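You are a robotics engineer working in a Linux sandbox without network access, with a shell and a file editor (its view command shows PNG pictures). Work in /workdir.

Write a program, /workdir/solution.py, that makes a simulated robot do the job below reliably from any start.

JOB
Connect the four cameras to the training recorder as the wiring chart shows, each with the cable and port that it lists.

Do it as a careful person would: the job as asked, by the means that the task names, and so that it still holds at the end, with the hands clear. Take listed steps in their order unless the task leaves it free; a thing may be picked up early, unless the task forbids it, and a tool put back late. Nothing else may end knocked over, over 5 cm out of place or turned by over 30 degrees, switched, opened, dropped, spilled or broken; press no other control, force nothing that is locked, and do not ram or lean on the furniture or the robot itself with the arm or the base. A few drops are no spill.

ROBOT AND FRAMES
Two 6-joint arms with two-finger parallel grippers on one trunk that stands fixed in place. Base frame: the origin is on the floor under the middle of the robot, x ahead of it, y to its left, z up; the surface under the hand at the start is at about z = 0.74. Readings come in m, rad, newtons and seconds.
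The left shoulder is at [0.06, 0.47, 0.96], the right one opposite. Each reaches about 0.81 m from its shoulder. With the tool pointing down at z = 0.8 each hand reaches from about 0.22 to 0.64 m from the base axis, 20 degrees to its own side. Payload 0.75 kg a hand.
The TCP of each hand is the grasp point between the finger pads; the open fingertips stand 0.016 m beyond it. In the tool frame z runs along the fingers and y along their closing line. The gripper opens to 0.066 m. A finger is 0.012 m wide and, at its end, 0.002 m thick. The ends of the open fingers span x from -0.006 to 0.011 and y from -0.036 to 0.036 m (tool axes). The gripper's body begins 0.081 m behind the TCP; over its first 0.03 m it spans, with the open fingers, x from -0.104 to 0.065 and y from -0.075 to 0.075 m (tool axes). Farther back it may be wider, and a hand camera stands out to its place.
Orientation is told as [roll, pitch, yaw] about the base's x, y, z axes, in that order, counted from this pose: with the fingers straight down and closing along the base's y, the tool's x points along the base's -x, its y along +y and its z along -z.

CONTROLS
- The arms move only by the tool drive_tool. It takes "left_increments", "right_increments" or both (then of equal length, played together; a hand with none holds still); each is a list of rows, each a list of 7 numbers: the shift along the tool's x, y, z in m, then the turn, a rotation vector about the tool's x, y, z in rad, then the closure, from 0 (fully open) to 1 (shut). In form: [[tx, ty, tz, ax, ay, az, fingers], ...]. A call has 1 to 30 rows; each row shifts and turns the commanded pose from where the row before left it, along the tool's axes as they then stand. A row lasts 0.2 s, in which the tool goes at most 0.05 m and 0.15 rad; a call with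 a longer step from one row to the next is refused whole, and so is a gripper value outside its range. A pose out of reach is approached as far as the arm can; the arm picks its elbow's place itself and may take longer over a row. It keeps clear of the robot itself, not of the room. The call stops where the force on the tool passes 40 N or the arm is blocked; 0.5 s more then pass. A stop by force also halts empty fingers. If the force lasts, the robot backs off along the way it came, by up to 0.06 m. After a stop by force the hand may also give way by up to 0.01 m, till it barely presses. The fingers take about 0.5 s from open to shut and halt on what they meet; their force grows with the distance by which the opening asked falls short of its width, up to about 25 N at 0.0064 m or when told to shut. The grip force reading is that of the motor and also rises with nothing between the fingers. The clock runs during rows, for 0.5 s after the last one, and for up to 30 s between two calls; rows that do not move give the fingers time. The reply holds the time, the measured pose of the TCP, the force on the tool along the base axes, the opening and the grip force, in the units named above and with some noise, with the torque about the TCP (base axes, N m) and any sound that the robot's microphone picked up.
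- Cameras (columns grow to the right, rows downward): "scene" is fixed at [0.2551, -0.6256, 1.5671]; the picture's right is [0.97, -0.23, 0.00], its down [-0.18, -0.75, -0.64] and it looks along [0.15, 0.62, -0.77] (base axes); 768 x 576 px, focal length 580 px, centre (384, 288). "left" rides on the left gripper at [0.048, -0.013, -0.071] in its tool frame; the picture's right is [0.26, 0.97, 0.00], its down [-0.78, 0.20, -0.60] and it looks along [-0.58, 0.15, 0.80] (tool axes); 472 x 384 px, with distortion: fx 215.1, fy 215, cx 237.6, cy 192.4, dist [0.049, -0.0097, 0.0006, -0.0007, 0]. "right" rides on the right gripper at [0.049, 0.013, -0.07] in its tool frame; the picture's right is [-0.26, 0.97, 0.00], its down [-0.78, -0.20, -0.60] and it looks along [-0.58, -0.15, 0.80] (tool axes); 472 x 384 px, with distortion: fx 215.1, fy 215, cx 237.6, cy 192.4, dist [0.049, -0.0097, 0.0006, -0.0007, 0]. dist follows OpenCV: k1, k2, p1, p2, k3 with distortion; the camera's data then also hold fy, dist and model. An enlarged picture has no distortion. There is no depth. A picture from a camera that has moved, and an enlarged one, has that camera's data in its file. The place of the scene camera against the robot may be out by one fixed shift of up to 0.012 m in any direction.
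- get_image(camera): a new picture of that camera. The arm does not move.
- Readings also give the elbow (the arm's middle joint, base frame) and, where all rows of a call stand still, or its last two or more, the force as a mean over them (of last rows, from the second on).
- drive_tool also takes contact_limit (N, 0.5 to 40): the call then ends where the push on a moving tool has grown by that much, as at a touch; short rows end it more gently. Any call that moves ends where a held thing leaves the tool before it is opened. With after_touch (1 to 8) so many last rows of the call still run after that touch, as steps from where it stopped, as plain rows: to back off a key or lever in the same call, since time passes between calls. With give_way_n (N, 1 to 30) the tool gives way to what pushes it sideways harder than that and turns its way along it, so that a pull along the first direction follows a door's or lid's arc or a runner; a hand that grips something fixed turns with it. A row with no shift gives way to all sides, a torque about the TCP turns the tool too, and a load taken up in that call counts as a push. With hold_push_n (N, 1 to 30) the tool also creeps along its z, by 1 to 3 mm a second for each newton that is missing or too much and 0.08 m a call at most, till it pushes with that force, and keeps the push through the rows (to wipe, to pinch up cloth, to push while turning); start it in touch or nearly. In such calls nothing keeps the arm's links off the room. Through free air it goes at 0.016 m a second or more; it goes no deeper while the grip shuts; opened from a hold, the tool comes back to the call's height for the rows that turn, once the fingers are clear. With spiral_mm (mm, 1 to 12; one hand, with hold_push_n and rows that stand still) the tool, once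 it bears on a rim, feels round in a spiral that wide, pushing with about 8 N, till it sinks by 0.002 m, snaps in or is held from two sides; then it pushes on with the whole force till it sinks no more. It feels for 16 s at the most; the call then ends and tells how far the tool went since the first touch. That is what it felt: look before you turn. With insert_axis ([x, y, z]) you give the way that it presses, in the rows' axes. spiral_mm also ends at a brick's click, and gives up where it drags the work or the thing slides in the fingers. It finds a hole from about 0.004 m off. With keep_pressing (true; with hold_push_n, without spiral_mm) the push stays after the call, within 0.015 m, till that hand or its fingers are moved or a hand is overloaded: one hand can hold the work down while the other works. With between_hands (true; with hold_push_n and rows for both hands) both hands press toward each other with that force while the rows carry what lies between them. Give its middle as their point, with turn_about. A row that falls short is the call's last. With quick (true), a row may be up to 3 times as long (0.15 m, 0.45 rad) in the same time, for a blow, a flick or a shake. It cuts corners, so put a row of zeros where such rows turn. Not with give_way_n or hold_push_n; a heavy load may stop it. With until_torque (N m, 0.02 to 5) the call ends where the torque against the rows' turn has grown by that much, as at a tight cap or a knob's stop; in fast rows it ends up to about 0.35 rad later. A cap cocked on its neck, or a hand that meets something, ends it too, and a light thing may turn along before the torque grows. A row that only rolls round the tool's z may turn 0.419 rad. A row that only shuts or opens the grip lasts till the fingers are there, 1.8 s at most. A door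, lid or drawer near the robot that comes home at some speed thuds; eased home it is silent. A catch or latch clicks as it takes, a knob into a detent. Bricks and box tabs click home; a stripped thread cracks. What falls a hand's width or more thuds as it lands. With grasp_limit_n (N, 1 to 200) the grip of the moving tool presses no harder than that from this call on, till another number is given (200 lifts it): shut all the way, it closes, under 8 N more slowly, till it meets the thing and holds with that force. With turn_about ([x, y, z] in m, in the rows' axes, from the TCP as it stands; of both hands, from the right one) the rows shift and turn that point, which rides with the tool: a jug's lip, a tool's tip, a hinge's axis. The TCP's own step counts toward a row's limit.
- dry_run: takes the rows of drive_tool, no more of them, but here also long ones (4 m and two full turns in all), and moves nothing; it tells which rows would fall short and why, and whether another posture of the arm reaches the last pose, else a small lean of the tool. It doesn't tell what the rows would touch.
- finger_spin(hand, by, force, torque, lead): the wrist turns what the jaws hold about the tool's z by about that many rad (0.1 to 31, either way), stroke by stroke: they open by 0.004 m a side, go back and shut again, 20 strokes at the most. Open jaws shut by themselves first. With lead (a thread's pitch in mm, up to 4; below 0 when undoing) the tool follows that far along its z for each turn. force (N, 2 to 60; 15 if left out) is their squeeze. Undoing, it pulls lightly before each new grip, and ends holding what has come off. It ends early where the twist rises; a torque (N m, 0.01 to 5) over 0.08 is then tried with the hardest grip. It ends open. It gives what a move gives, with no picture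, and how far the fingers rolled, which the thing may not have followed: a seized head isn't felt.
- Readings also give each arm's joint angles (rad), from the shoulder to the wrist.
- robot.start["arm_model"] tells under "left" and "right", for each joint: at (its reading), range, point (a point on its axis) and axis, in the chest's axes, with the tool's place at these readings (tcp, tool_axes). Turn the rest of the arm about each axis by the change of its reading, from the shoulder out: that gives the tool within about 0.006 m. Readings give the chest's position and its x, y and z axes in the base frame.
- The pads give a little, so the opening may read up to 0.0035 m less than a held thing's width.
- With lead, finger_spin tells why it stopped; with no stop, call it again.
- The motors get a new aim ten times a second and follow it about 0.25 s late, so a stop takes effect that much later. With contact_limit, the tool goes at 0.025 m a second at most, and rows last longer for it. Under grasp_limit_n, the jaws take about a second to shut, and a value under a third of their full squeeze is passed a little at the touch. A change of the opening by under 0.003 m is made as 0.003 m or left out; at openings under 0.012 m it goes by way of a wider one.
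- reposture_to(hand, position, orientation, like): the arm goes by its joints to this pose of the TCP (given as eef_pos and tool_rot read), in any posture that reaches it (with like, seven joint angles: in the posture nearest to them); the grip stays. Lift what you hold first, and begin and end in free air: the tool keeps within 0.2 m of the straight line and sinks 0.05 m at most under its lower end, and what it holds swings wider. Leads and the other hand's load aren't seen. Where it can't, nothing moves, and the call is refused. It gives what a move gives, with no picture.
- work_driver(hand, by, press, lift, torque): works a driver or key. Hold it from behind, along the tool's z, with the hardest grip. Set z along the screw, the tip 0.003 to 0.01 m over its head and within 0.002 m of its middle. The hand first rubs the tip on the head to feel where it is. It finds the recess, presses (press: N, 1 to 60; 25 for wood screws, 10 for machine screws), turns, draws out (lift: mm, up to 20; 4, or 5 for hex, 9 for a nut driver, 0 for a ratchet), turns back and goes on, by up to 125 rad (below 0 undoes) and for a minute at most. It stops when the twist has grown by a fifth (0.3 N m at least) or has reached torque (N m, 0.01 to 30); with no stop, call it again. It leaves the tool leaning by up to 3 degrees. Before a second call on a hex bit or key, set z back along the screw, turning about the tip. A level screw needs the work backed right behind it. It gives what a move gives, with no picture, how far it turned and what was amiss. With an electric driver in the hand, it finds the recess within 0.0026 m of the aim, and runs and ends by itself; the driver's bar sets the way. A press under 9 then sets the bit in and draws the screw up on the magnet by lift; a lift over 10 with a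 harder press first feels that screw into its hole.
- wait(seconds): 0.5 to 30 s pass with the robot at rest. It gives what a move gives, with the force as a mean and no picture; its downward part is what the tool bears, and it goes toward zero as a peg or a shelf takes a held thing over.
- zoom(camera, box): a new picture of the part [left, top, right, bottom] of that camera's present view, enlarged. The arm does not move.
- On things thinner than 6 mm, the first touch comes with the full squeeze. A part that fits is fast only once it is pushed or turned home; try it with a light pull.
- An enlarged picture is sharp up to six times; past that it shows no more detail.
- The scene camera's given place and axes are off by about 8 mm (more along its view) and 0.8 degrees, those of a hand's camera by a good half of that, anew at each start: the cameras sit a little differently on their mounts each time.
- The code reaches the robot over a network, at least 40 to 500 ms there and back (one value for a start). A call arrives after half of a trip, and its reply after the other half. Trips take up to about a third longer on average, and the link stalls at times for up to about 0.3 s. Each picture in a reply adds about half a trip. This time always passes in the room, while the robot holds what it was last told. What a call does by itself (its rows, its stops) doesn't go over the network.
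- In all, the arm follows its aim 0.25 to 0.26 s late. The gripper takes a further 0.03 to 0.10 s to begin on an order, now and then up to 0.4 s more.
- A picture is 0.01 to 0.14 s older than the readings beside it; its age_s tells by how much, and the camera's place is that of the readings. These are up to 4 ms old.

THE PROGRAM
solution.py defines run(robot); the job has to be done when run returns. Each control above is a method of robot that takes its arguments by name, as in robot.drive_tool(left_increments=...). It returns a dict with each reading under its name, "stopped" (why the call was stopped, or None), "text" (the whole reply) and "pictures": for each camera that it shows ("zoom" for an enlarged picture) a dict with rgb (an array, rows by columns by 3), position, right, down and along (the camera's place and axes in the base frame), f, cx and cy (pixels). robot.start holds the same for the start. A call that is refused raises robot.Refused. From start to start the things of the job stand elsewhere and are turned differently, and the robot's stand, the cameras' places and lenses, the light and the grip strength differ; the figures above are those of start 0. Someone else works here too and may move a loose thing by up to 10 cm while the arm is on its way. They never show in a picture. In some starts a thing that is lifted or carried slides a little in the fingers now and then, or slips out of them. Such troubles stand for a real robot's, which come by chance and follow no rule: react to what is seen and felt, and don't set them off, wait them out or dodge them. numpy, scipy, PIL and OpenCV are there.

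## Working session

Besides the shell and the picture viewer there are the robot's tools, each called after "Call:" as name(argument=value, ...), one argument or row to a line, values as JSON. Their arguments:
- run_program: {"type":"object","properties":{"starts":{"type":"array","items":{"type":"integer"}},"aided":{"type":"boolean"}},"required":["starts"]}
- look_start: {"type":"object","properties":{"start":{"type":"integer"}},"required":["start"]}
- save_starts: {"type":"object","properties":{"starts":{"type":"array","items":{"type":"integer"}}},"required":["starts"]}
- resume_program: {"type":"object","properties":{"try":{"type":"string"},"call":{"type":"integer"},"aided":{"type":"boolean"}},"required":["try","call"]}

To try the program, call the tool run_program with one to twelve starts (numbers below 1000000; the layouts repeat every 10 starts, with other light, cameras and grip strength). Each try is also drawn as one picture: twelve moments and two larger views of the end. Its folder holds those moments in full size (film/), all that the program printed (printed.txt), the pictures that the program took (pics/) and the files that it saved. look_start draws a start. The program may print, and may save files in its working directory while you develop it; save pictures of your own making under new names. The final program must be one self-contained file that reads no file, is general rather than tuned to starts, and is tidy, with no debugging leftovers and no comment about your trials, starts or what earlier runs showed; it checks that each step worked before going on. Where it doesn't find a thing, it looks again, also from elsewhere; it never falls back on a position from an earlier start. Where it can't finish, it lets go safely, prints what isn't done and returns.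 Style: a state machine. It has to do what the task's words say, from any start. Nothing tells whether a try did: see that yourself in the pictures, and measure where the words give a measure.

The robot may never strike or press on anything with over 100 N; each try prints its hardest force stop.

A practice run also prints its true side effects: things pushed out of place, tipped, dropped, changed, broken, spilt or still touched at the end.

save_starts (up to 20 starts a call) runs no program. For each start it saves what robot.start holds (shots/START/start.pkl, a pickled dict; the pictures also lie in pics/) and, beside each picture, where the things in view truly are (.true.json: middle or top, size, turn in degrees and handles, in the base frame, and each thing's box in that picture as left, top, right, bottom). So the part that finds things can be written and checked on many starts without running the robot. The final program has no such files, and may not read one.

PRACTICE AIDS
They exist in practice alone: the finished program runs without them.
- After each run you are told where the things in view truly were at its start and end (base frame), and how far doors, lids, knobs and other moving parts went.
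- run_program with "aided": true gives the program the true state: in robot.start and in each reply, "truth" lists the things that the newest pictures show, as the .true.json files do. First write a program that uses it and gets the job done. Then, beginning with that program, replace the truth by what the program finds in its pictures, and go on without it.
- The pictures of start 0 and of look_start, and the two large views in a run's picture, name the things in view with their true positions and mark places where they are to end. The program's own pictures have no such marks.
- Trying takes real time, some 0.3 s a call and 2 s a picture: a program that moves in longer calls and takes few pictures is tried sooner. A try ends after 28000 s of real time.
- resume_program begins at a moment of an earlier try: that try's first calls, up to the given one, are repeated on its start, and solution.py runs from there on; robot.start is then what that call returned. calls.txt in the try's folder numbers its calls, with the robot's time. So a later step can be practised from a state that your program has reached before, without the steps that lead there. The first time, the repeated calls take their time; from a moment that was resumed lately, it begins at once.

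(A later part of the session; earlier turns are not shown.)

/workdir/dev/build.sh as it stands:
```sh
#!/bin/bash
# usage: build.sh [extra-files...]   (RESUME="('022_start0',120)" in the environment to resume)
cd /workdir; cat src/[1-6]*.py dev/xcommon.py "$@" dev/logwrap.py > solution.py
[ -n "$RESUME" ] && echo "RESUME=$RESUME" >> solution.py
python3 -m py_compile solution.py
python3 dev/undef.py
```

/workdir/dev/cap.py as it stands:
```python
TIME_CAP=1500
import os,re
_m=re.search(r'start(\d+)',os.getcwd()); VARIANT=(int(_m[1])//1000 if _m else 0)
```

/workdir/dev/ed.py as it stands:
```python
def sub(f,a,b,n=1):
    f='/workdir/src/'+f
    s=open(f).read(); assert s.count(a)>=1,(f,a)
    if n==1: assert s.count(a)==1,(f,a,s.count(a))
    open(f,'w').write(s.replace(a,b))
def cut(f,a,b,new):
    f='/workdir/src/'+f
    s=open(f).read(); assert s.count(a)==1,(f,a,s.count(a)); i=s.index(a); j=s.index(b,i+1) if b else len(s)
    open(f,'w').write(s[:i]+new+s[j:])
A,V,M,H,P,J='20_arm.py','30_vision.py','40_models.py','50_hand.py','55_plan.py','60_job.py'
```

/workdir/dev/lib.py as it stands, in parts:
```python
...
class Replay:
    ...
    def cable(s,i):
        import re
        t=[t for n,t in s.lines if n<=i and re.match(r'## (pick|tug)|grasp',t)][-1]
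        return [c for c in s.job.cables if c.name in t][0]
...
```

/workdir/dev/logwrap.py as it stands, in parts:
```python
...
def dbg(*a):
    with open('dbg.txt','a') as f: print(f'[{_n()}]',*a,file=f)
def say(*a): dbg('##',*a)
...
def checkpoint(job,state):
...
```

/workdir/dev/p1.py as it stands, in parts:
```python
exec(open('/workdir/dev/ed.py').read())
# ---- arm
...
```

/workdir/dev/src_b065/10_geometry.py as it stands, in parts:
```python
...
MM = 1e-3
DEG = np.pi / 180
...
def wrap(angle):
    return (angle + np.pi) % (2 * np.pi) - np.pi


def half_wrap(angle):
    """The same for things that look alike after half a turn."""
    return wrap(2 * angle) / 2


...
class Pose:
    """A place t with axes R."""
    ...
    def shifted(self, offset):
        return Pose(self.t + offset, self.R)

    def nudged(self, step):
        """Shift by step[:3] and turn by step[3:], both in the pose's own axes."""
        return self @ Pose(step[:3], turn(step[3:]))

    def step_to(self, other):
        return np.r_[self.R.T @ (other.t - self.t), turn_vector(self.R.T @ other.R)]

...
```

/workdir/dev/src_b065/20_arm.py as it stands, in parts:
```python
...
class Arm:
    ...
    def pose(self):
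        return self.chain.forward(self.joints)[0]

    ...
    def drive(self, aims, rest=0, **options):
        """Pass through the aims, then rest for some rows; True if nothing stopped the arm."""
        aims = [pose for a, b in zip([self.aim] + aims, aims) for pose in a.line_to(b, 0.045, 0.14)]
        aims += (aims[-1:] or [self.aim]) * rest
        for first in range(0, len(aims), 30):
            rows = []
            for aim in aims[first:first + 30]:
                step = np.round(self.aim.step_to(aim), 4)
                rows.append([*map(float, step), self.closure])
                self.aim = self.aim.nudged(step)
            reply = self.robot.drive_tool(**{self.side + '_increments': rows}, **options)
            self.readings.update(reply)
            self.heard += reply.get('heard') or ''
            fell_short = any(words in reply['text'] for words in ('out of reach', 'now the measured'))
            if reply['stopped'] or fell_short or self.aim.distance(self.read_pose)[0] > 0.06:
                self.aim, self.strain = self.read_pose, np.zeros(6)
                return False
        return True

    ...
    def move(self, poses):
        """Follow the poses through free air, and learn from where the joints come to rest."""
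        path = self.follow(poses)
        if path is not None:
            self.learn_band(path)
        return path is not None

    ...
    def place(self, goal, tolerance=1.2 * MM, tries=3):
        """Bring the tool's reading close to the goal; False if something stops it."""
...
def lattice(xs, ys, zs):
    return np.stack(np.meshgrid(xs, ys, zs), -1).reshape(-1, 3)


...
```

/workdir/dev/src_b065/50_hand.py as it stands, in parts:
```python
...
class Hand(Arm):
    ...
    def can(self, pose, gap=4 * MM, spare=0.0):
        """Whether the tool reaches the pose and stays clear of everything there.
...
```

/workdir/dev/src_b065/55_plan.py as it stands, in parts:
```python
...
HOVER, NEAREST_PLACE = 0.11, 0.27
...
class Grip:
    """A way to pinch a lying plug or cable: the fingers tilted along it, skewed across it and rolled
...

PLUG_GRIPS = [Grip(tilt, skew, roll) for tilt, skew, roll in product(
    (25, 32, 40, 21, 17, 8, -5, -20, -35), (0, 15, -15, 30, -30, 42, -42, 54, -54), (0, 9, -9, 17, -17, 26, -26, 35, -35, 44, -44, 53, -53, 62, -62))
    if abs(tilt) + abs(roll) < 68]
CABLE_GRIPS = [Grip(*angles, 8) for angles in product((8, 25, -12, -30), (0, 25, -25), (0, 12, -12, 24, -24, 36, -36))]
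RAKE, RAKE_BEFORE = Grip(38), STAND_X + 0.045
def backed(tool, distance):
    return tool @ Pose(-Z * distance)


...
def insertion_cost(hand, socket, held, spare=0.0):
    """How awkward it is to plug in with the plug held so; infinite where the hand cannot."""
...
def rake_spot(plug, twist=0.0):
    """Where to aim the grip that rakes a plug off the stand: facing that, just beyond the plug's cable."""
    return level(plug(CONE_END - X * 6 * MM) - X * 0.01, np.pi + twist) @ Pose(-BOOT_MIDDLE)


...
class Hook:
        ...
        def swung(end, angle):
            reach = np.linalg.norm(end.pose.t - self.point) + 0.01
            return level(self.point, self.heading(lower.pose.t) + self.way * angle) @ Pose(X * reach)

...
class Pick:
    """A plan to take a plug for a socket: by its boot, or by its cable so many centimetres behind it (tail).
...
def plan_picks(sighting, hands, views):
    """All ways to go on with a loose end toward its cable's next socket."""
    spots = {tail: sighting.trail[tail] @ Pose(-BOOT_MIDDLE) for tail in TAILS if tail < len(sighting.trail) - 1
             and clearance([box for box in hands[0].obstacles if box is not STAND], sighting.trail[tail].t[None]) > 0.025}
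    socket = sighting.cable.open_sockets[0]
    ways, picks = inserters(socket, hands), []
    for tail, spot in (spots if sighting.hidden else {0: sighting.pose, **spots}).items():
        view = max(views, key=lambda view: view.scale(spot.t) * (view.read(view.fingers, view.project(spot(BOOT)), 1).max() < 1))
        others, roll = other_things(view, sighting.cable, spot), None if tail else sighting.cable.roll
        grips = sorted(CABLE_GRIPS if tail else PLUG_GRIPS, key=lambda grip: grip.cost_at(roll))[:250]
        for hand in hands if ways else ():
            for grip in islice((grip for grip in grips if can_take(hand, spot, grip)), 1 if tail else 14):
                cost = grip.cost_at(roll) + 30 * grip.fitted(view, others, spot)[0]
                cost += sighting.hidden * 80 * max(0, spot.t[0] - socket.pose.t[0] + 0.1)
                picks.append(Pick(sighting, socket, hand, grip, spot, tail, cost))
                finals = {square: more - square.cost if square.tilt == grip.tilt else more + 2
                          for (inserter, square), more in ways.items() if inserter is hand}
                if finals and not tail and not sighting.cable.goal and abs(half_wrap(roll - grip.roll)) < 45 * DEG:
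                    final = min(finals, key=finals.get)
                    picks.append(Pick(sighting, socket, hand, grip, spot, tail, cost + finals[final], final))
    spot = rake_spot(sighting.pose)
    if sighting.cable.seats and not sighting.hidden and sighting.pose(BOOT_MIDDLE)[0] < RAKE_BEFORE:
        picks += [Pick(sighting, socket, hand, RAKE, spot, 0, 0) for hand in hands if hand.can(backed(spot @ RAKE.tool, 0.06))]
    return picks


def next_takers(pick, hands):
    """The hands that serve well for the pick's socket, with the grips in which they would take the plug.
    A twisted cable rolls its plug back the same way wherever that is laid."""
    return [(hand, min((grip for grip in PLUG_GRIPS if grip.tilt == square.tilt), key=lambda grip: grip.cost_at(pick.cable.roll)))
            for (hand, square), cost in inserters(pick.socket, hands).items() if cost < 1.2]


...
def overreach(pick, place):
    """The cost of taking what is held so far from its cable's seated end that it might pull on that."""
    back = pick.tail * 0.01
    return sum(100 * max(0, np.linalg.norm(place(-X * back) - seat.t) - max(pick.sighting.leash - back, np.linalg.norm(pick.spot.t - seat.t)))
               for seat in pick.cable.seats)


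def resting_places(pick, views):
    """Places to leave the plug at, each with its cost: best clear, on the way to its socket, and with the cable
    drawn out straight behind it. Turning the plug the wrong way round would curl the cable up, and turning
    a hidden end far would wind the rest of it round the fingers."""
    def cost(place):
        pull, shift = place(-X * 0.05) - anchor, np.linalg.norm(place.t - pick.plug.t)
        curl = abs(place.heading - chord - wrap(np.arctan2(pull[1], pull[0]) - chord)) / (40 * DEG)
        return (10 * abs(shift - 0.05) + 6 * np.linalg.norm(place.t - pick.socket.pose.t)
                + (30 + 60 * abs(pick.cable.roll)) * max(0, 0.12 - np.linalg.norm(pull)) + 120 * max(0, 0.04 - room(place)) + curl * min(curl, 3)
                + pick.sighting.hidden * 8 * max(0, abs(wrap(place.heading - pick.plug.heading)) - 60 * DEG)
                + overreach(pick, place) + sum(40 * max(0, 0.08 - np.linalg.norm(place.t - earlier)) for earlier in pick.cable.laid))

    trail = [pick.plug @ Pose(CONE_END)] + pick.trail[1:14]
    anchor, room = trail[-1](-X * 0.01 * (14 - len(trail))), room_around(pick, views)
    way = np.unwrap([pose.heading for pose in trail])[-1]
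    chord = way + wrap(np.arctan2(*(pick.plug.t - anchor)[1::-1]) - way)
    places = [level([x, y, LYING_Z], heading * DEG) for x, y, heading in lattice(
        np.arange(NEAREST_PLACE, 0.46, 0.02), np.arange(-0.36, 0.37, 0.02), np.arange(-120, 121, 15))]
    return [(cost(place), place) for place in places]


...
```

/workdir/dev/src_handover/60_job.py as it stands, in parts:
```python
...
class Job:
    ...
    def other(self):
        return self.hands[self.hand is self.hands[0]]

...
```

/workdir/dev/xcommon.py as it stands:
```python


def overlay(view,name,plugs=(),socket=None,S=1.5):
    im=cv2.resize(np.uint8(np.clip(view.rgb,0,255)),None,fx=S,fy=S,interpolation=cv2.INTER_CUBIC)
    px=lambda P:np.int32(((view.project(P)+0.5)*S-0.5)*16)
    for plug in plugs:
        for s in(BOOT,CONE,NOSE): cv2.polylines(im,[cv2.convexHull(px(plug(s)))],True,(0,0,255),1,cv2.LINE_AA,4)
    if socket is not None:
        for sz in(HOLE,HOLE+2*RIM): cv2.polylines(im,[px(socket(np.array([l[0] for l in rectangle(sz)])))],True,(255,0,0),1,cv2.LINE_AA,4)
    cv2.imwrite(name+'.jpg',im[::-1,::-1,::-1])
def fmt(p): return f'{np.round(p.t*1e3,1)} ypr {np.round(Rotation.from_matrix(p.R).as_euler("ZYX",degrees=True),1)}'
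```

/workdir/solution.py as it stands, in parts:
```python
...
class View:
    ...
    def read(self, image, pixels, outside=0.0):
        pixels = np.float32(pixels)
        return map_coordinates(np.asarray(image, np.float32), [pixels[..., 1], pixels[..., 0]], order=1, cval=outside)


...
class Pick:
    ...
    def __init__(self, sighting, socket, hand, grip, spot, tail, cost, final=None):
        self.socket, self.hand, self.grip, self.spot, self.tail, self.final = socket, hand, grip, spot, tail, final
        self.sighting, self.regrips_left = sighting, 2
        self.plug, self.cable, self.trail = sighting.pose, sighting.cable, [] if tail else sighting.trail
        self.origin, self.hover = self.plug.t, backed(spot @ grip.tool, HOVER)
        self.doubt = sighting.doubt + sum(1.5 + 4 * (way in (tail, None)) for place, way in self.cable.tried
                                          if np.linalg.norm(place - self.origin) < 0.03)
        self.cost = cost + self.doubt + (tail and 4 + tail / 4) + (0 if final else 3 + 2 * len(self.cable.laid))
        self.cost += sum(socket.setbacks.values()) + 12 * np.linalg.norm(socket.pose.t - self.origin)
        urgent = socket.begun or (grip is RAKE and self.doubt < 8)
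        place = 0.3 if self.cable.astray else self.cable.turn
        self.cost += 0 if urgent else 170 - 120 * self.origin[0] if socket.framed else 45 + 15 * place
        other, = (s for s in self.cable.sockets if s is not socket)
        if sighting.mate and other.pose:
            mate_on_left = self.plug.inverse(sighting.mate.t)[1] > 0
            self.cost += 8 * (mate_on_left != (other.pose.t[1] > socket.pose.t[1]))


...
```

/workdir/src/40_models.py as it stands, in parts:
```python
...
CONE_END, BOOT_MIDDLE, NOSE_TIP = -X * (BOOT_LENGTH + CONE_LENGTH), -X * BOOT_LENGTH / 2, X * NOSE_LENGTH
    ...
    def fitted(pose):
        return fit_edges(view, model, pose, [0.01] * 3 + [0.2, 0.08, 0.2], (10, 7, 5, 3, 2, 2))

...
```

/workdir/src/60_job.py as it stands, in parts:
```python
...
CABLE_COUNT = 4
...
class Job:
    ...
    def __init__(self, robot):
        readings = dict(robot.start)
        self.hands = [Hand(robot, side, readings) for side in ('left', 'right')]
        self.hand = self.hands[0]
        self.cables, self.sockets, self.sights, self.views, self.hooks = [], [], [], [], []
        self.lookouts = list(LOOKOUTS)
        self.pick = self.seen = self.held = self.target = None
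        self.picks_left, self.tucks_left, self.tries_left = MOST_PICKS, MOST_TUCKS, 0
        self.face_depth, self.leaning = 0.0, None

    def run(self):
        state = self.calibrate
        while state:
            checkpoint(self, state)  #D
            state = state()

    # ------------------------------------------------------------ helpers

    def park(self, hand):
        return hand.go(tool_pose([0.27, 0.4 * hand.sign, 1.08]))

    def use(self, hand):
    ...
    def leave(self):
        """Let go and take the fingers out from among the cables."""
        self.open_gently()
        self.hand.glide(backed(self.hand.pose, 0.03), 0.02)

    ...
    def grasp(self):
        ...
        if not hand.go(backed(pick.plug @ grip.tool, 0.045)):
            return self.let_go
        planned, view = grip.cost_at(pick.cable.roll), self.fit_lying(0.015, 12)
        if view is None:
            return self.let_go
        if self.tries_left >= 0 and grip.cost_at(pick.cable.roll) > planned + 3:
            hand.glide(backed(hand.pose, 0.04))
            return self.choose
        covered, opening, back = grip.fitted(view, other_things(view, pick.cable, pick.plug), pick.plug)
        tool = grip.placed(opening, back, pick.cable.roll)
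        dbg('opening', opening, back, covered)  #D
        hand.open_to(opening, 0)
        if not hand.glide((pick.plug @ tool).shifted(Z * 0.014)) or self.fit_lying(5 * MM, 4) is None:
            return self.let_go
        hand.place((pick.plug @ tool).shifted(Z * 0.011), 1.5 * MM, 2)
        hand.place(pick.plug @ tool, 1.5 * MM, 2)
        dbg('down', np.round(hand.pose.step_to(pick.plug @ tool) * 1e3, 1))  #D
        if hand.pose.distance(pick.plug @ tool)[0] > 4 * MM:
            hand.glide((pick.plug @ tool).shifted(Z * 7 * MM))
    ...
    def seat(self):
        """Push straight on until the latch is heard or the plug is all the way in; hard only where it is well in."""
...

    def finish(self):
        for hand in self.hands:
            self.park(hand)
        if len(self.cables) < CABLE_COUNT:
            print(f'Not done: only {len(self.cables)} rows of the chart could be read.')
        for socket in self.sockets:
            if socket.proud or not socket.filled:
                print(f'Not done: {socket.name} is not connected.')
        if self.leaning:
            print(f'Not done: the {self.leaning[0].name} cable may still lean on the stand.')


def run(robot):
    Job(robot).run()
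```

View /tmp/m.png

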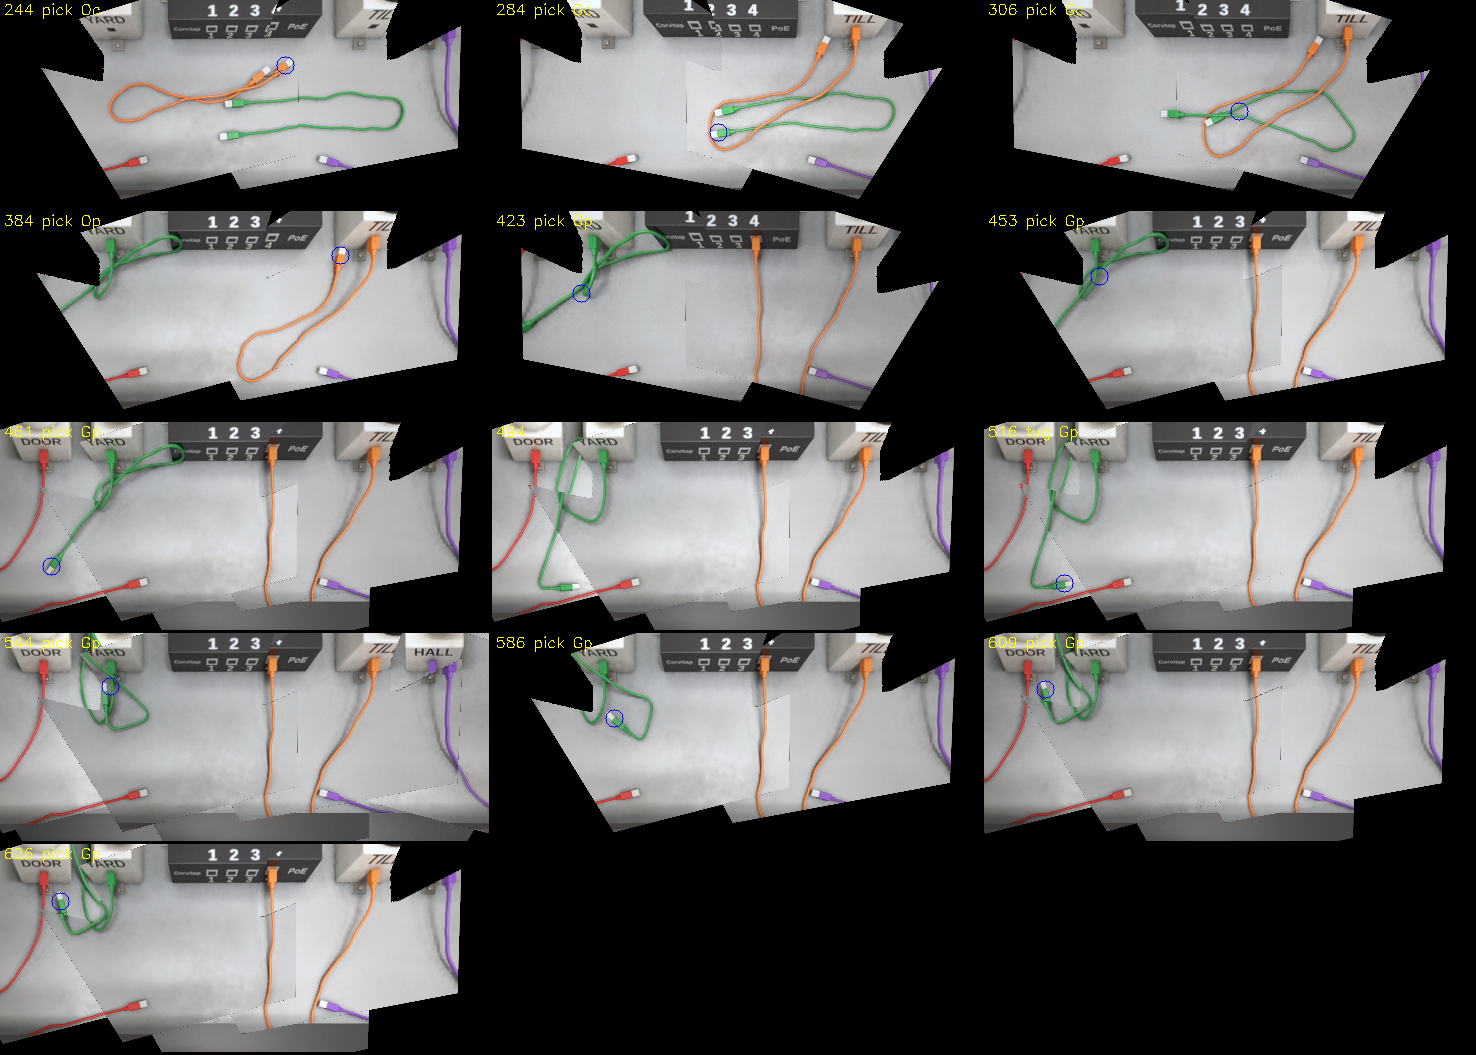

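```bash
cd /workdir; cat > /tmp/e.py <<'EOF'
exec(open('/workdir/dev/ed.py').read())
sub(P,"""        if sighting.mate and other.pose:
""","""        if socket.begun and self.cable.laid:
            self.cost += 8 * (np.linalg.norm(self.origin - self.cable.laid[-1]) > 0.06)
        elif sighting.mate and other.pose:
""")
EOF
python3 /tmp/e.py; cat > dev/final.sh <<'EOF'
#!/bin/bash
# the tidy build: all source files without the lines tagged #D
cd /workdir; cat src/[1-6]*.py | grep -v '#D$' > solution.py
python3 -m py_compile solution.py; python3 dev/undef.py; python3 dev/unused.py; wc -l solution.py
EOF
chmod +x dev/final.sh; cat dev/undef.py; cat > dev/unused.py <<'EOF'
import ast,collections
t=ast.parse(open('/workdir/solution.py').read())
loads=collections.Counter(); stores=collections.defaultdict(list)
for n in ast.walk(t):
    if isinstance(n,ast.Name): (loads.update([n.id]) if isinstance(n.ctx,ast.Load) else None)
    if isinstance(n,ast.Attribute):
        if isinstance(n.ctx,ast.Load): loads.update([n.attr])
        else: stores[n.attr].append(n.lineno)
    if isinstance(n,(ast.FunctionDef,ast.ClassDef)): stores[n.name].append(n.lineno)
    if isinstance(n,ast.alias): stores[(n.asname or n.name).split('.')[0]].append(0)
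for n in t.body:
    if isinstance(n,ast.Assign):
        for m in ast.walk(n):
            if isinstance(m,ast.Name) and isinstance(m.ctx,ast.Store): stores[m.id].append(n.lineno)
for k,v in stores.items():
    if not loads[k] and not k.startswith('__'): print('unused',k,v)
for f in ast.walk(t):
    if isinstance(f,ast.FunctionDef):
        l={n.id for n in ast.walk(f) if isinstance(n,ast.Name) and isinstance(n.ctx,ast.Load)}
        s={n.id for n in ast.walk(f) if isinstance(n,ast.Name) and isinstance(n.ctx,ast.Store)}|{a.arg for a in f.args.args}
        for k in s-l-{'_','self'}: print('unused local',f.name,k)
EOF
dev/final.sh; awk 'length>130' solution.py | wc -l; sed -n '/^def find_plugs/,$p' src/40_models.py
```

```text
import ast,builtins
s=open('/workdir/solution.py').read(); t=ast.parse(s)
d={n.id for n in ast.walk(t) if isinstance(n,ast.Name) and isinstance(n.ctx,ast.Store)}|{n.name for n in ast.walk(t) if isinstance(n,(ast.FunctionDef,ast.ClassDef,ast.ExceptHandler))}|{a.arg for n in ast.walk(t) if isinstance(n,ast.arguments) for a in n.args+n.kwonlyargs+[x for x in (n.vararg,n.kwarg) if x]}|{(a.asname or a.name) for n in ast.walk(t) if isinstance(n,(ast.Import,ast.ImportFrom)) for a in n.names}
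u={n.id for n in ast.walk(t) if isinstance(n,ast.Name)}-d-set(dir(builtins))-{'RESUME','resumed'}
if u: print('UNDEFINED',u)
unused local grasp covered
2171 solution.py
9
def find_plugs(view, cable):
    """The lying plugs of a cable, as (score, pose)."""
    evidence = plug_evidence(view, cable)
    coloured = cv2.morphologyEx(np.uint8(evidence > 0), cv2.MORPH_CLOSE, np.ones((3, 3)))
    thickness = cv2.distanceTransform(coloured, cv2.DIST_L2, 5)
    peaks = np.argwhere((thickness > 2.5) & (thickness >= cv2.dilate(thickness, np.ones((7, 7)))))
    tried, plugs = [], []
    for row, column in sorted(peaks, key=lambda peak: -thickness[tuple(peak)]):
        middle = view.hit([column, row], Z * LYING_Z, Z)
        if not 4.2 * MM < thickness[row, column] / view.scale(middle) < 13 * MM or len(tried) > 9:
            continue
        saturation = np.median(view.saturation[max(row - 3, 0):row + 4, max(column - 3, 0):column + 4])
        if saturation > VIVID and all(np.linalg.norm(middle - other) > 13 * MM for other in tried):
            tried.append(middle)
            _, rough = best_heading(view, evidence, middle, np.arange(0, 360, 20) * DEG, 7 * MM)
            for heading in (rough.heading, rough.heading + np.pi):
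                score, pose = best_heading(view, evidence, rough(BOOT_MIDDLE), heading + np.arange(-12, 13, 4) * DEG, 5 * MM)
                plugs.append((score - 0.04 * (5 - len(trace_cable(view, evidence, pose, 4))), pose))
    plugs.sort(key=lambda plug: -plug[0])
    return [(score, pose) for k, (score, pose) in enumerate(plugs) if score > 0.5
            and all(np.linalg.norm(pose(BOOT_MIDDLE) - other(BOOT_MIDDLE)) > 12 * MM for _, other in plugs[:k])]


def fit_plug(view, cable, rough, shift, span, earlier=None):
    """Measure a loose plug within shift (m) and span (degrees) of a rough pose. It may be rolled, or rest on cables;
    an earlier measurement of it is one more guess."""
    def fitted(pose):
        return fit_edges(view, model, pose, [0.01] * 3 + [0.2, 0.08, 0.2], (10, 7, 5, 3, 2, 2))

    evidence, model, best = plug_evidence(view, cable), plug_model(cable, view.fingers), Fit(rough)
    for rise, pitch in ((0, 0), (7, 0), (7, 0.25), (7, -0.25), (16, 0), (16, 0.3), (28, 0), (-7, 0)):
        middle = view.hit(view.project(rough(BOOT_MIDDLE)), rough.t + Z * rise * MM, Z)
        score, pose = best_heading(view, evidence, middle, rough.heading + np.arange(-span, span + 1, 4) * DEG, shift)
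        for roll in (0, 35, -35, 80) if score > 0.45 else ():
            fit = fitted(pose @ pitched(pitch) @ rolled(roll * DEG))
            best = fit if fit.count > 1.07 * best.count else best
        if best.share > 0.7:
            break
    if earlier and np.linalg.norm(earlier.t - rough.t) < 0.06:
        score, pose = match_plug(view, evidence, earlier, max(shift, 0.01))
        best = max([best] + [fitted(pose)] * (score > 0.45), key=lambda fit: fit.count)
    return best


# ---------------------------------------------------------------- sockets

# A socket's frame lies in the middle of its mouth: x into it, z up.
HOLE, RIM, FRAME = np.array([12.9, 9.05]) * MM, 0.84 * MM, np.array([19.7, 18.15]) * MM
SOCKET_Z = TABLE_Z + 32 * MM


def rectangle(size, way=1):
    """The sides of a rectangle around a socket, as lines that face outward (way 1) or inward."""
    w, h = size / 2
    corners = np.array([[0, w, h], [0, -w, h], [0, -w, -h], [0, w, -h]])
    return [(corners[i], corners[(i + 1) % 4], way * out) for i, out in enumerate((Z, -Y, -Z, Y))]


def socket_model(framed, hidden):
    def model(view, pose):
        points, normals, scale = straight_edges(view, pose, rectangle(HOLE + RIM), hidden)
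        groups = [Edges(points, normals, view.grey, 2, twin=scale * RIM / 2)]
        if framed:
            points, normals, _ = straight_edges(view, pose, rectangle(FRAME, -1), hidden)
            groups.append(Edges(points, normals, view.grey, 4))
        return groups
    return model


def face_picture(view, pose, ys, zs, image=None, outside=0.0):
    """The face around a socket seen squarely; rows run down through zs, columns through ys."""
    y, z = np.meshgrid(ys, zs)
    pixels = view.project(pose(np.stack([0 * y, y, z], -1)))
    return view.read(view.grey if image is None else image, pixels, outside)


def masked_match(image, seen, template):
    """Normalised correlation over the seen pixels alone, and the share of the template that they cover."""
    def total(a, b):
        return cv2.matchTemplate(np.float32(a), np.float32(b), cv2.TM_CCORR).astype(float)

    image, ones = (image - image[seen].mean()) * seen if seen.any() else image * 0, np.ones_like(template)
    count = np.maximum(total(seen, ones), 1)
    a, b = total(image, ones), total(seen, template)
    spread = (total(image ** 2, ones) - a ** 2 / count + 4 * count) * (total(seen, template ** 2) - b ** 2 / count)
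    match = (total(image, template) - a * b / count) / np.sqrt(np.maximum(spread, 1e-3))
    return match, count / template.size


def match_sockets(view, pose, framed, hidden, reach, pitch=0.3 * MM):
    """Slide a socket's pattern over the face by up to reach (sideways, up and down):
    the places where it matches as (score, pose), the best first."""
    half = int(12 * MM / pitch)
    ys, zs = (np.arange(half + int(r / pitch), -half - int(r / pitch) - 1, -1) * pitch for r in reach)
    y, z = np.abs(np.meshgrid(*[np.arange(-half, half + 1) * pitch] * 2))

    def within(size):
        return (y < size[0] / 2) & (z < size[1] / 2)

    template = (within(FRAME) | (not framed)) - 0.5 * within(HOLE + 2 * RIM) - 0.5 * within(HOLE)
    match, cover = masked_match(face_picture(view, pose, ys, zs),
                                face_picture(view, pose, ys, zs, hidden, 1) < 0.01, template)
    score = np.float32(match * np.minimum(cover / 0.4, 1))
    peaks = np.argwhere((score > 0.55) & (score >= cv2.dilate(score, np.ones((half, half)))))
    places = [(score[r, c], pose @ Pose([0, ys[c + half], zs[r + half]])) for r, c in peaks]
    return sorted(places, key=lambda place: -place[0])


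# ---------------------------------------------------------------- writing

def lettering(ink, rows, columns):
    """The letters whose middles lie within those rows and columns of an ink picture, cut out and
    brought to a standard size; None if there are none or some may be hidden (not a number)."""
    unknown, zone = np.isnan(ink), np.s_[rows[0]:rows[1], columns[0]:columns[1]]
    if unknown[zone].mean() > 0.5:
        return None
    ground, peak = np.nanpercentile(ink[zone], [40, 98])
    if peak - ground < 25:
        return None
    ink = np.clip(np.nan_to_num((ink - ground) / (peak - ground)), 0, 1)
    _, labels, boxes, middles = cv2.connectedComponentsWithStats(np.uint8(ink > 0.5))
    height = rows[1] - rows[0]
    chosen = [k for k in range(1, len(boxes)) if boxes[k, 3] > 0.4 * height
              and rows[0] < middles[k, 1] < rows[1] and columns[0] < middles[k, 0] < columns[1]]
    if not chosen:
        return None
    letters = np.isin(labels, chosen)
    x, y, w, h = cv2.boundingRect(np.uint8(letters))
    surroundings = np.pad(unknown, ((1, 1), (h // 3, h // 3)))[y:y + h + 2, x:x + w + 2 * (h // 3)]
    if h > 1.5 * height or surroundings.any() or min(x, y, ink.shape[1] - x - w, ink.shape[0] - y - h) == 0:
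        return None
    cut = cv2.resize((ink * grow(letters, 1))[y:y + h, x:x + w], (64, 24), interpolation=cv2.INTER_AREA)
    cut = cv2.GaussianBlur(cut, (0, 0), 1.2).ravel()
    return unit(cut - cut.mean())


def socket_mark(view, pose, framed):
    """The number under a recorder's port, or the name over a camera's."""
    ys, zs = np.arange(120, -120, -1) * 0.4 * MM, (np.arange(40, -40, -1) * 0.4 + (-20 if framed else 25)) * MM
    face = face_picture(view, pose, ys, zs, np.where(view.fingers, np.nan, view.grey), np.nan)
    if framed:
        return lettering(face[14:], (6, 46), (95, 145))
    return lettering(255 - face, (15, 65), (15, 225))


def chart_rows(view):
    """The chart's rows as (camera's name, cable's hue, port's number), found by their coloured
    bars, and the angles by which those seem to slant."""
    wall, marks = Pose(view.camera.t + X * 0.4), np.arange(420, -420, -1) * MM
    channels = [face_picture(view, wall, marks, marks, np.where(view.fingers, np.nan, view.rgb[..., k]), np.nan)
                for k in range(3)]
    rgb = np.dstack(channels)
    colour = np.nan_to_num(np.ptp(rgb / np.nanmedian(rgb / rgb.mean(2, keepdims=True), (0, 1)), axis=2))
    strong = np.uint8(colour > 0.25 * np.nanmedian(rgb.max(2)))
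    rows, slants = [], []
    for outline in cv2.findContours(cv2.morphologyEx(strong, cv2.MORPH_CLOSE, np.ones((1, 21))),
                                    cv2.RETR_LIST, cv2.CHAIN_APPROX_SIMPLE)[0]:
        middle, (length, height), angle = cv2.minAreaRect(outline)
        if length < height:
            length, height, angle = height, length, angle - 90
        if length < 80 or not 3.5 < length / height < 10 or cv2.contourArea(outline) < 0.65 * length * height:
            continue
        slants.append(half_wrap(angle * DEG))
        axes = turn(Z * slants[-1])[:2, :2] * [length / 160, height / 28]
        strip = cv2.warpAffine(rgb, np.c_[axes, middle - axes @ [220, 32]], (440, 64),
                               flags=cv2.INTER_LINEAR | cv2.WARP_INVERSE_MAP, borderValue=(np.nan,) * 3)
        paper = np.nanpercentile(strip[:, 305:330], 75, axis=(0, 1))
        ink = 255 - 255 * strip.max(2) / paper.max()
        name, number = lettering(ink[:, :138], (16, 48), (25, 135)), lettering(ink[:, 302:], (14, 50), (10, 90))
        if name is not None and number is not None:
            rows.append((name, np.angle(np.nanmean(chroma(strip[20:44, 145:295] / paper))), number))
    return rows, slants
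```

```bash
cd /workdir; grep -l REFUSED runs/0[3-6]*/dbg.txt | wc -l; grep -h REFUSED runs/0[2-6]*/dbg.txt | cut -c1-200 | head -3; grep -l Traceback runs/0[3-6]*/printed.txt | head; awk 'length>125 {print NR": "length}' solution.py | wc -l; awk 'length>130' solution.py
```

```text
0
runs/034_start104/printed.txt
runs/041_start128/printed.txt
20
        return self.cost + (askew / (14 * DEG)) ** 1.3 + 3 * (abs(half_wrap(roll - self.roll)) > 45 * DEG) + 20 * (askew > 24 * DEG)
    (25, 32, 40, 21, 17, 8, -5, -20, -35), (0, 15, -15, 30, -30, 42, -42, 54, -54), (0, 9, -9, 17, -17, 26, -26, 35, -35, 44, -44, 53, -53, 62, -62))
        best = max((angle for angle in np.linspace(wish, now, 40) if NEAREST_PLACE - 0.015 < swung(upper, angle).t[0] < farthest), default=now)
    return sum(100 * max(0, np.linalg.norm(place(-X * back) - seat.t) - max(pick.sighting.leash - back, np.linalg.norm(pick.spot.t - seat.t)))
                + (30 + 60 * abs(pick.cable.roll)) * max(0, 0.12 - np.linalg.norm(pull)) + 120 * max(0, 0.04 - room(place)) + curl * min(curl, 3)
                + overreach(pick, place) + sum(40 * max(0, 0.08 - np.linalg.norm(place.t - earlier)) for earlier in pick.cable.laid))
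                and self.pick.grip.tilt == self.pick.final.tilt and insertion_cost(self.hand, self.pick.socket, self.held) < np.inf)
            starts += [np.r_[x * MM, 0, z * MM, 0, pitch, 0] for x, z, pitch in lattice([-5, 0, 5], [0, -4], [-0.25, 0, 0.25, 0.5])]
                hand.move(list(takewhile(lambda pose: hand.can(pose, 0), (dipped.shifted(away * back) for back in backs))) or [hand.pose])
```

```bash
cd /workdir; cat > /tmp/e.py <<'EOF'
exec(open('/workdir/dev/ed.py').read())
sub(P,"""        return self.cost + (askew / (14 * DEG)) ** 1.3 + 3 * (abs(half_wrap(roll - self.roll)) > 45 * DEG) + 20 * (askew > 24 * DEG)
""","""        by_its_faces = abs(half_wrap(roll - self.roll)) > 45 * DEG
        return self.cost + (askew / (14 * DEG)) ** 1.3 + 3 * by_its_faces + 20 * (askew > 24 * DEG)
""")
cut(P,"PLUG_GRIPS = [","CABLE_GRIPS = ","""PLUG_GRIPS = [Grip(tilt, skew, roll) for tilt, skew, roll in product(
    (25, 32, 40, 21, 17, 8, -5, -20, -35), (0, 15, -15, 30, -30, 42, -42, 54, -54),
    (0, 9, -9, 17, -17, 26, -26, 35, -35, 44, -44, 53, -53, 62, -62)) if abs(tilt) + abs(roll) < 68]
""")
sub(P,"""        best = max((angle for angle in np.linspace(wish, now, 40) if NEAREST_PLACE - 0.015 < swung(upper, angle).t[0] < farthest), default=now)
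""","""        best = max((angle for angle in np.linspace(wish, now, 40)
                    if NEAREST_PLACE - 0.015 < swung(upper, angle).t[0] < farthest), default=now)
""")
cut(P,"    return sum(100 * max(0, np.linalg.norm(place(-X * back)","def resting_places","""    return sum(100 * max(0, np.linalg.norm(place(-X * back) - seat.t)
                         - max(pick.sighting.leash - back, np.linalg.norm(pick.spot.t - seat.t))) for seat in pick.cable.seats)


""")
cut(P,"        return (10 * abs(shift - 0.05)","    trail = [pick.plug @ Pose(CONE_END)]","""        return (10 * abs(shift - 0.05) + 6 * np.linalg.norm(place.t - pick.socket.pose.t) + overreach(pick, place)
                + (30 + 60 * abs(pick.cable.roll)) * max(0, 0.12 - np.linalg.norm(pull))
                + 120 * max(0, 0.04 - room(place)) + curl * min(curl, 3)
                + pick.sighting.hidden * 8 * max(0, abs(wrap(place.heading - pick.plug.heading)) - 60 * DEG)
                + sum(40 * max(0, 0.08 - np.linalg.norm(place.t - earlier)) for earlier in pick.cable.laid))

""")
sub(J,"""                and self.pick.grip.tilt == self.pick.final.tilt and insertion_cost(self.hand, self.pick.socket, self.held) < np.inf)
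""","""                and self.pick.grip.tilt == self.pick.final.tilt
                and insertion_cost(self.hand, self.pick.socket, self.held) < np.inf)
""")
sub(J,"""            starts += [np.r_[x * MM, 0, z * MM, 0, pitch, 0] for x, z, pitch in lattice([-5, 0, 5], [0, -4], [-0.25, 0, 0.25, 0.5])]
""","""            starts += [np.r_[x * MM, 0, z * MM, 0, pitch, 0]
                       for x, z, pitch in lattice([-5, 0, 5], [0, -4], [-0.25, 0, 0.25, 0.5])]
""")
sub(J,"""                hand.move(list(takewhile(lambda pose: hand.can(pose, 0), (dipped.shifted(away * back) for back in backs))) or [hand.pose])
""","""                way = [dipped.shifted(away * back) for back in backs]
                hand.move(list(takewhile(lambda pose: hand.can(pose, 0), way)) or [hand.pose])
""")
sub(J,"""        covered, opening, back = grip.fitted(""","""        _, opening, back = grip.fitted(""")
sub(J,"dbg('opening', opening, back, covered)","dbg('opening', opening, back)")
sub(J,"""            checkpoint(self, state)  #D
            state = state()
""","""            checkpoint(self, state)  #D
            try:
                state = state()
            except self.mishaps as error:
                say('MISHAP', __import__('traceback').format_exc())  #D
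                print(f'The step "{state.__name__}" failed: {error}')
                state = None if state == self.finish else self.finish if state == self.recover else self.recover
""")
sub(J,"""        self.face_depth, self.leaning = 0.0, None
""","""        self.face_depth, self.leaning = 0.0, None
        self.mishaps = (robot.Refused, ValueError, IndexError, cv2.error)
""")
cut(J,"    def finish(self):","def run(robot):",'''    def recover(self):
        """After a step that has broken off: let go, and go on if enough is known for that."""
        self.picks_left, self.hooks = self.picks_left - 20, []
        for cable in self.cables:
            cable.goal = None
        self.leave()
        return self.survey if self.picks_left > 0 and any(socket.measured for socket in self.sockets) else self.finish

    def finish(self):
        if len(self.cables) < CABLE_COUNT:
            print(f'Not done: only {len(self.cables)} rows of the chart could be read.')
        for socket in self.sockets:
            if socket.proud or not socket.filled:
                print(f'Not done: {socket.name} is not connected.')
        if self.leaning:
            print(f'Not done: the {self.leaning[0].name} cable may still lean on the stand.')
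        for hand in self.hands:
            self.park(hand)


''')
sub(A,"""        for first in range(0, len(aims), 30):
            rows = []
            for aim in aims[first:first + 30]:
                step = np.round(self.aim.step_to(aim), 4)
                rows.append([*map(float, step), self.closure])
                self.aim = self.aim.nudged(step)
            reply = self.robot.drive_tool(**{self.side + '_increments': rows}, **options)
            self.readings.update(reply)
""","""        for first in range(0, len(aims), 30):
            rows, last = [], self.aim
            for aim in aims[first:first + 30]:
                step = np.round(last.step_to(aim), 4)
                rows.append([*map(float, step), self.closure])
                last = last.nudged(step)
            reply = self.robot.drive_tool(**{self.side + '_increments': rows}, **options)
            self.aim = last
            self.readings.update(reply)
""")
EOF
python3 /tmp/e.py; dev/final.sh; python3 -c "import numpy as np; print(np.linalg.LinAlgError.__mro__)"; sed -i 's/TIME_CAP=1500/TIME_CAP=3000/' dev/cap.py; dev/build.sh dev/cap.py; sed -n '/def rake(self)/,/def grasp/p' src/60_job.py | grep -v '#D'
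```

```text
2191 solution.py
(<class 'numpy.linalg.LinAlgError'>, <class 'ValueError'>, <class 'Exception'>, <class 'BaseException'>, <class 'object'>)
    def rake(self):
        """Draw a plug away from the foot of the stand with the shut fingertips. The fingers cannot get round it there,
        and other cables would sweep it over the bench's edge."""
        pick, hand = self.pick, self.use(self.pick.hand)
        hand.open_to(FULL_OPENING, 0)
        measured = hand.go(backed(pick.spot @ RAKE.tool, 0.06)) and self.measure_loose(pick.plug, 2.8, 0.015, 12)
        if measured:
            tool = rake_spot(measured[1], hand.pose.heading - hand.read_pose.heading) @ RAKE.tool
            hand.open_to(0)
            hand.place(tool.shifted([0.012, 0, 0.015]), 1.5 * MM, 2)
            hand.move([tool.shifted(np.array([x, 0, z]) * MM) for x, z in ((9, 12), (6, 9.5), (3.5, 7), (1.5, 4.5), (0, 2.5))])
            tool = tool.shifted(X * (hand.pose.t - tool.t))
            hand.glide(tool.shifted(Z * 3 * MM), 2 * MM)
            hand.move([tool.shifted([ahead, 0, 1.5 * MM]) for ahead in np.arange(4 * MM, NEAREST_PLACE - tool.t[0], 6 * MM)])
            hand.glide(backed(hand.pose, 0.02))
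            hand.open_to(FULL_OPENING, 0)
        return self.let_go

    def grasp(self):
```

```bash
cd /workdir; cat > /tmp/e.py <<'EOF'
exec(open('/workdir/dev/ed.py').read())
cut(P,"    spot = rake_spot(sighting.pose)","def next_takers(","""    spot, along_stand = rake_spot(sighting.pose), abs(sighting.pose.R[0, 0]) < 0.7
    if sighting.cable.seats and not sighting.hidden and along_stand and sighting.pose(BOOT_MIDDLE)[0] < RAKE_BEFORE:
        picks += [Pick(sighting, socket, hand, RAKE, spot, 0, 0) for hand in hands if hand.can(backed(spot @ RAKE.tool, 0.06))]
    return picks


""")
EOF
python3 /tmp/e.py; dev/build.sh dev/cap.py
```

```text
(no output)
```

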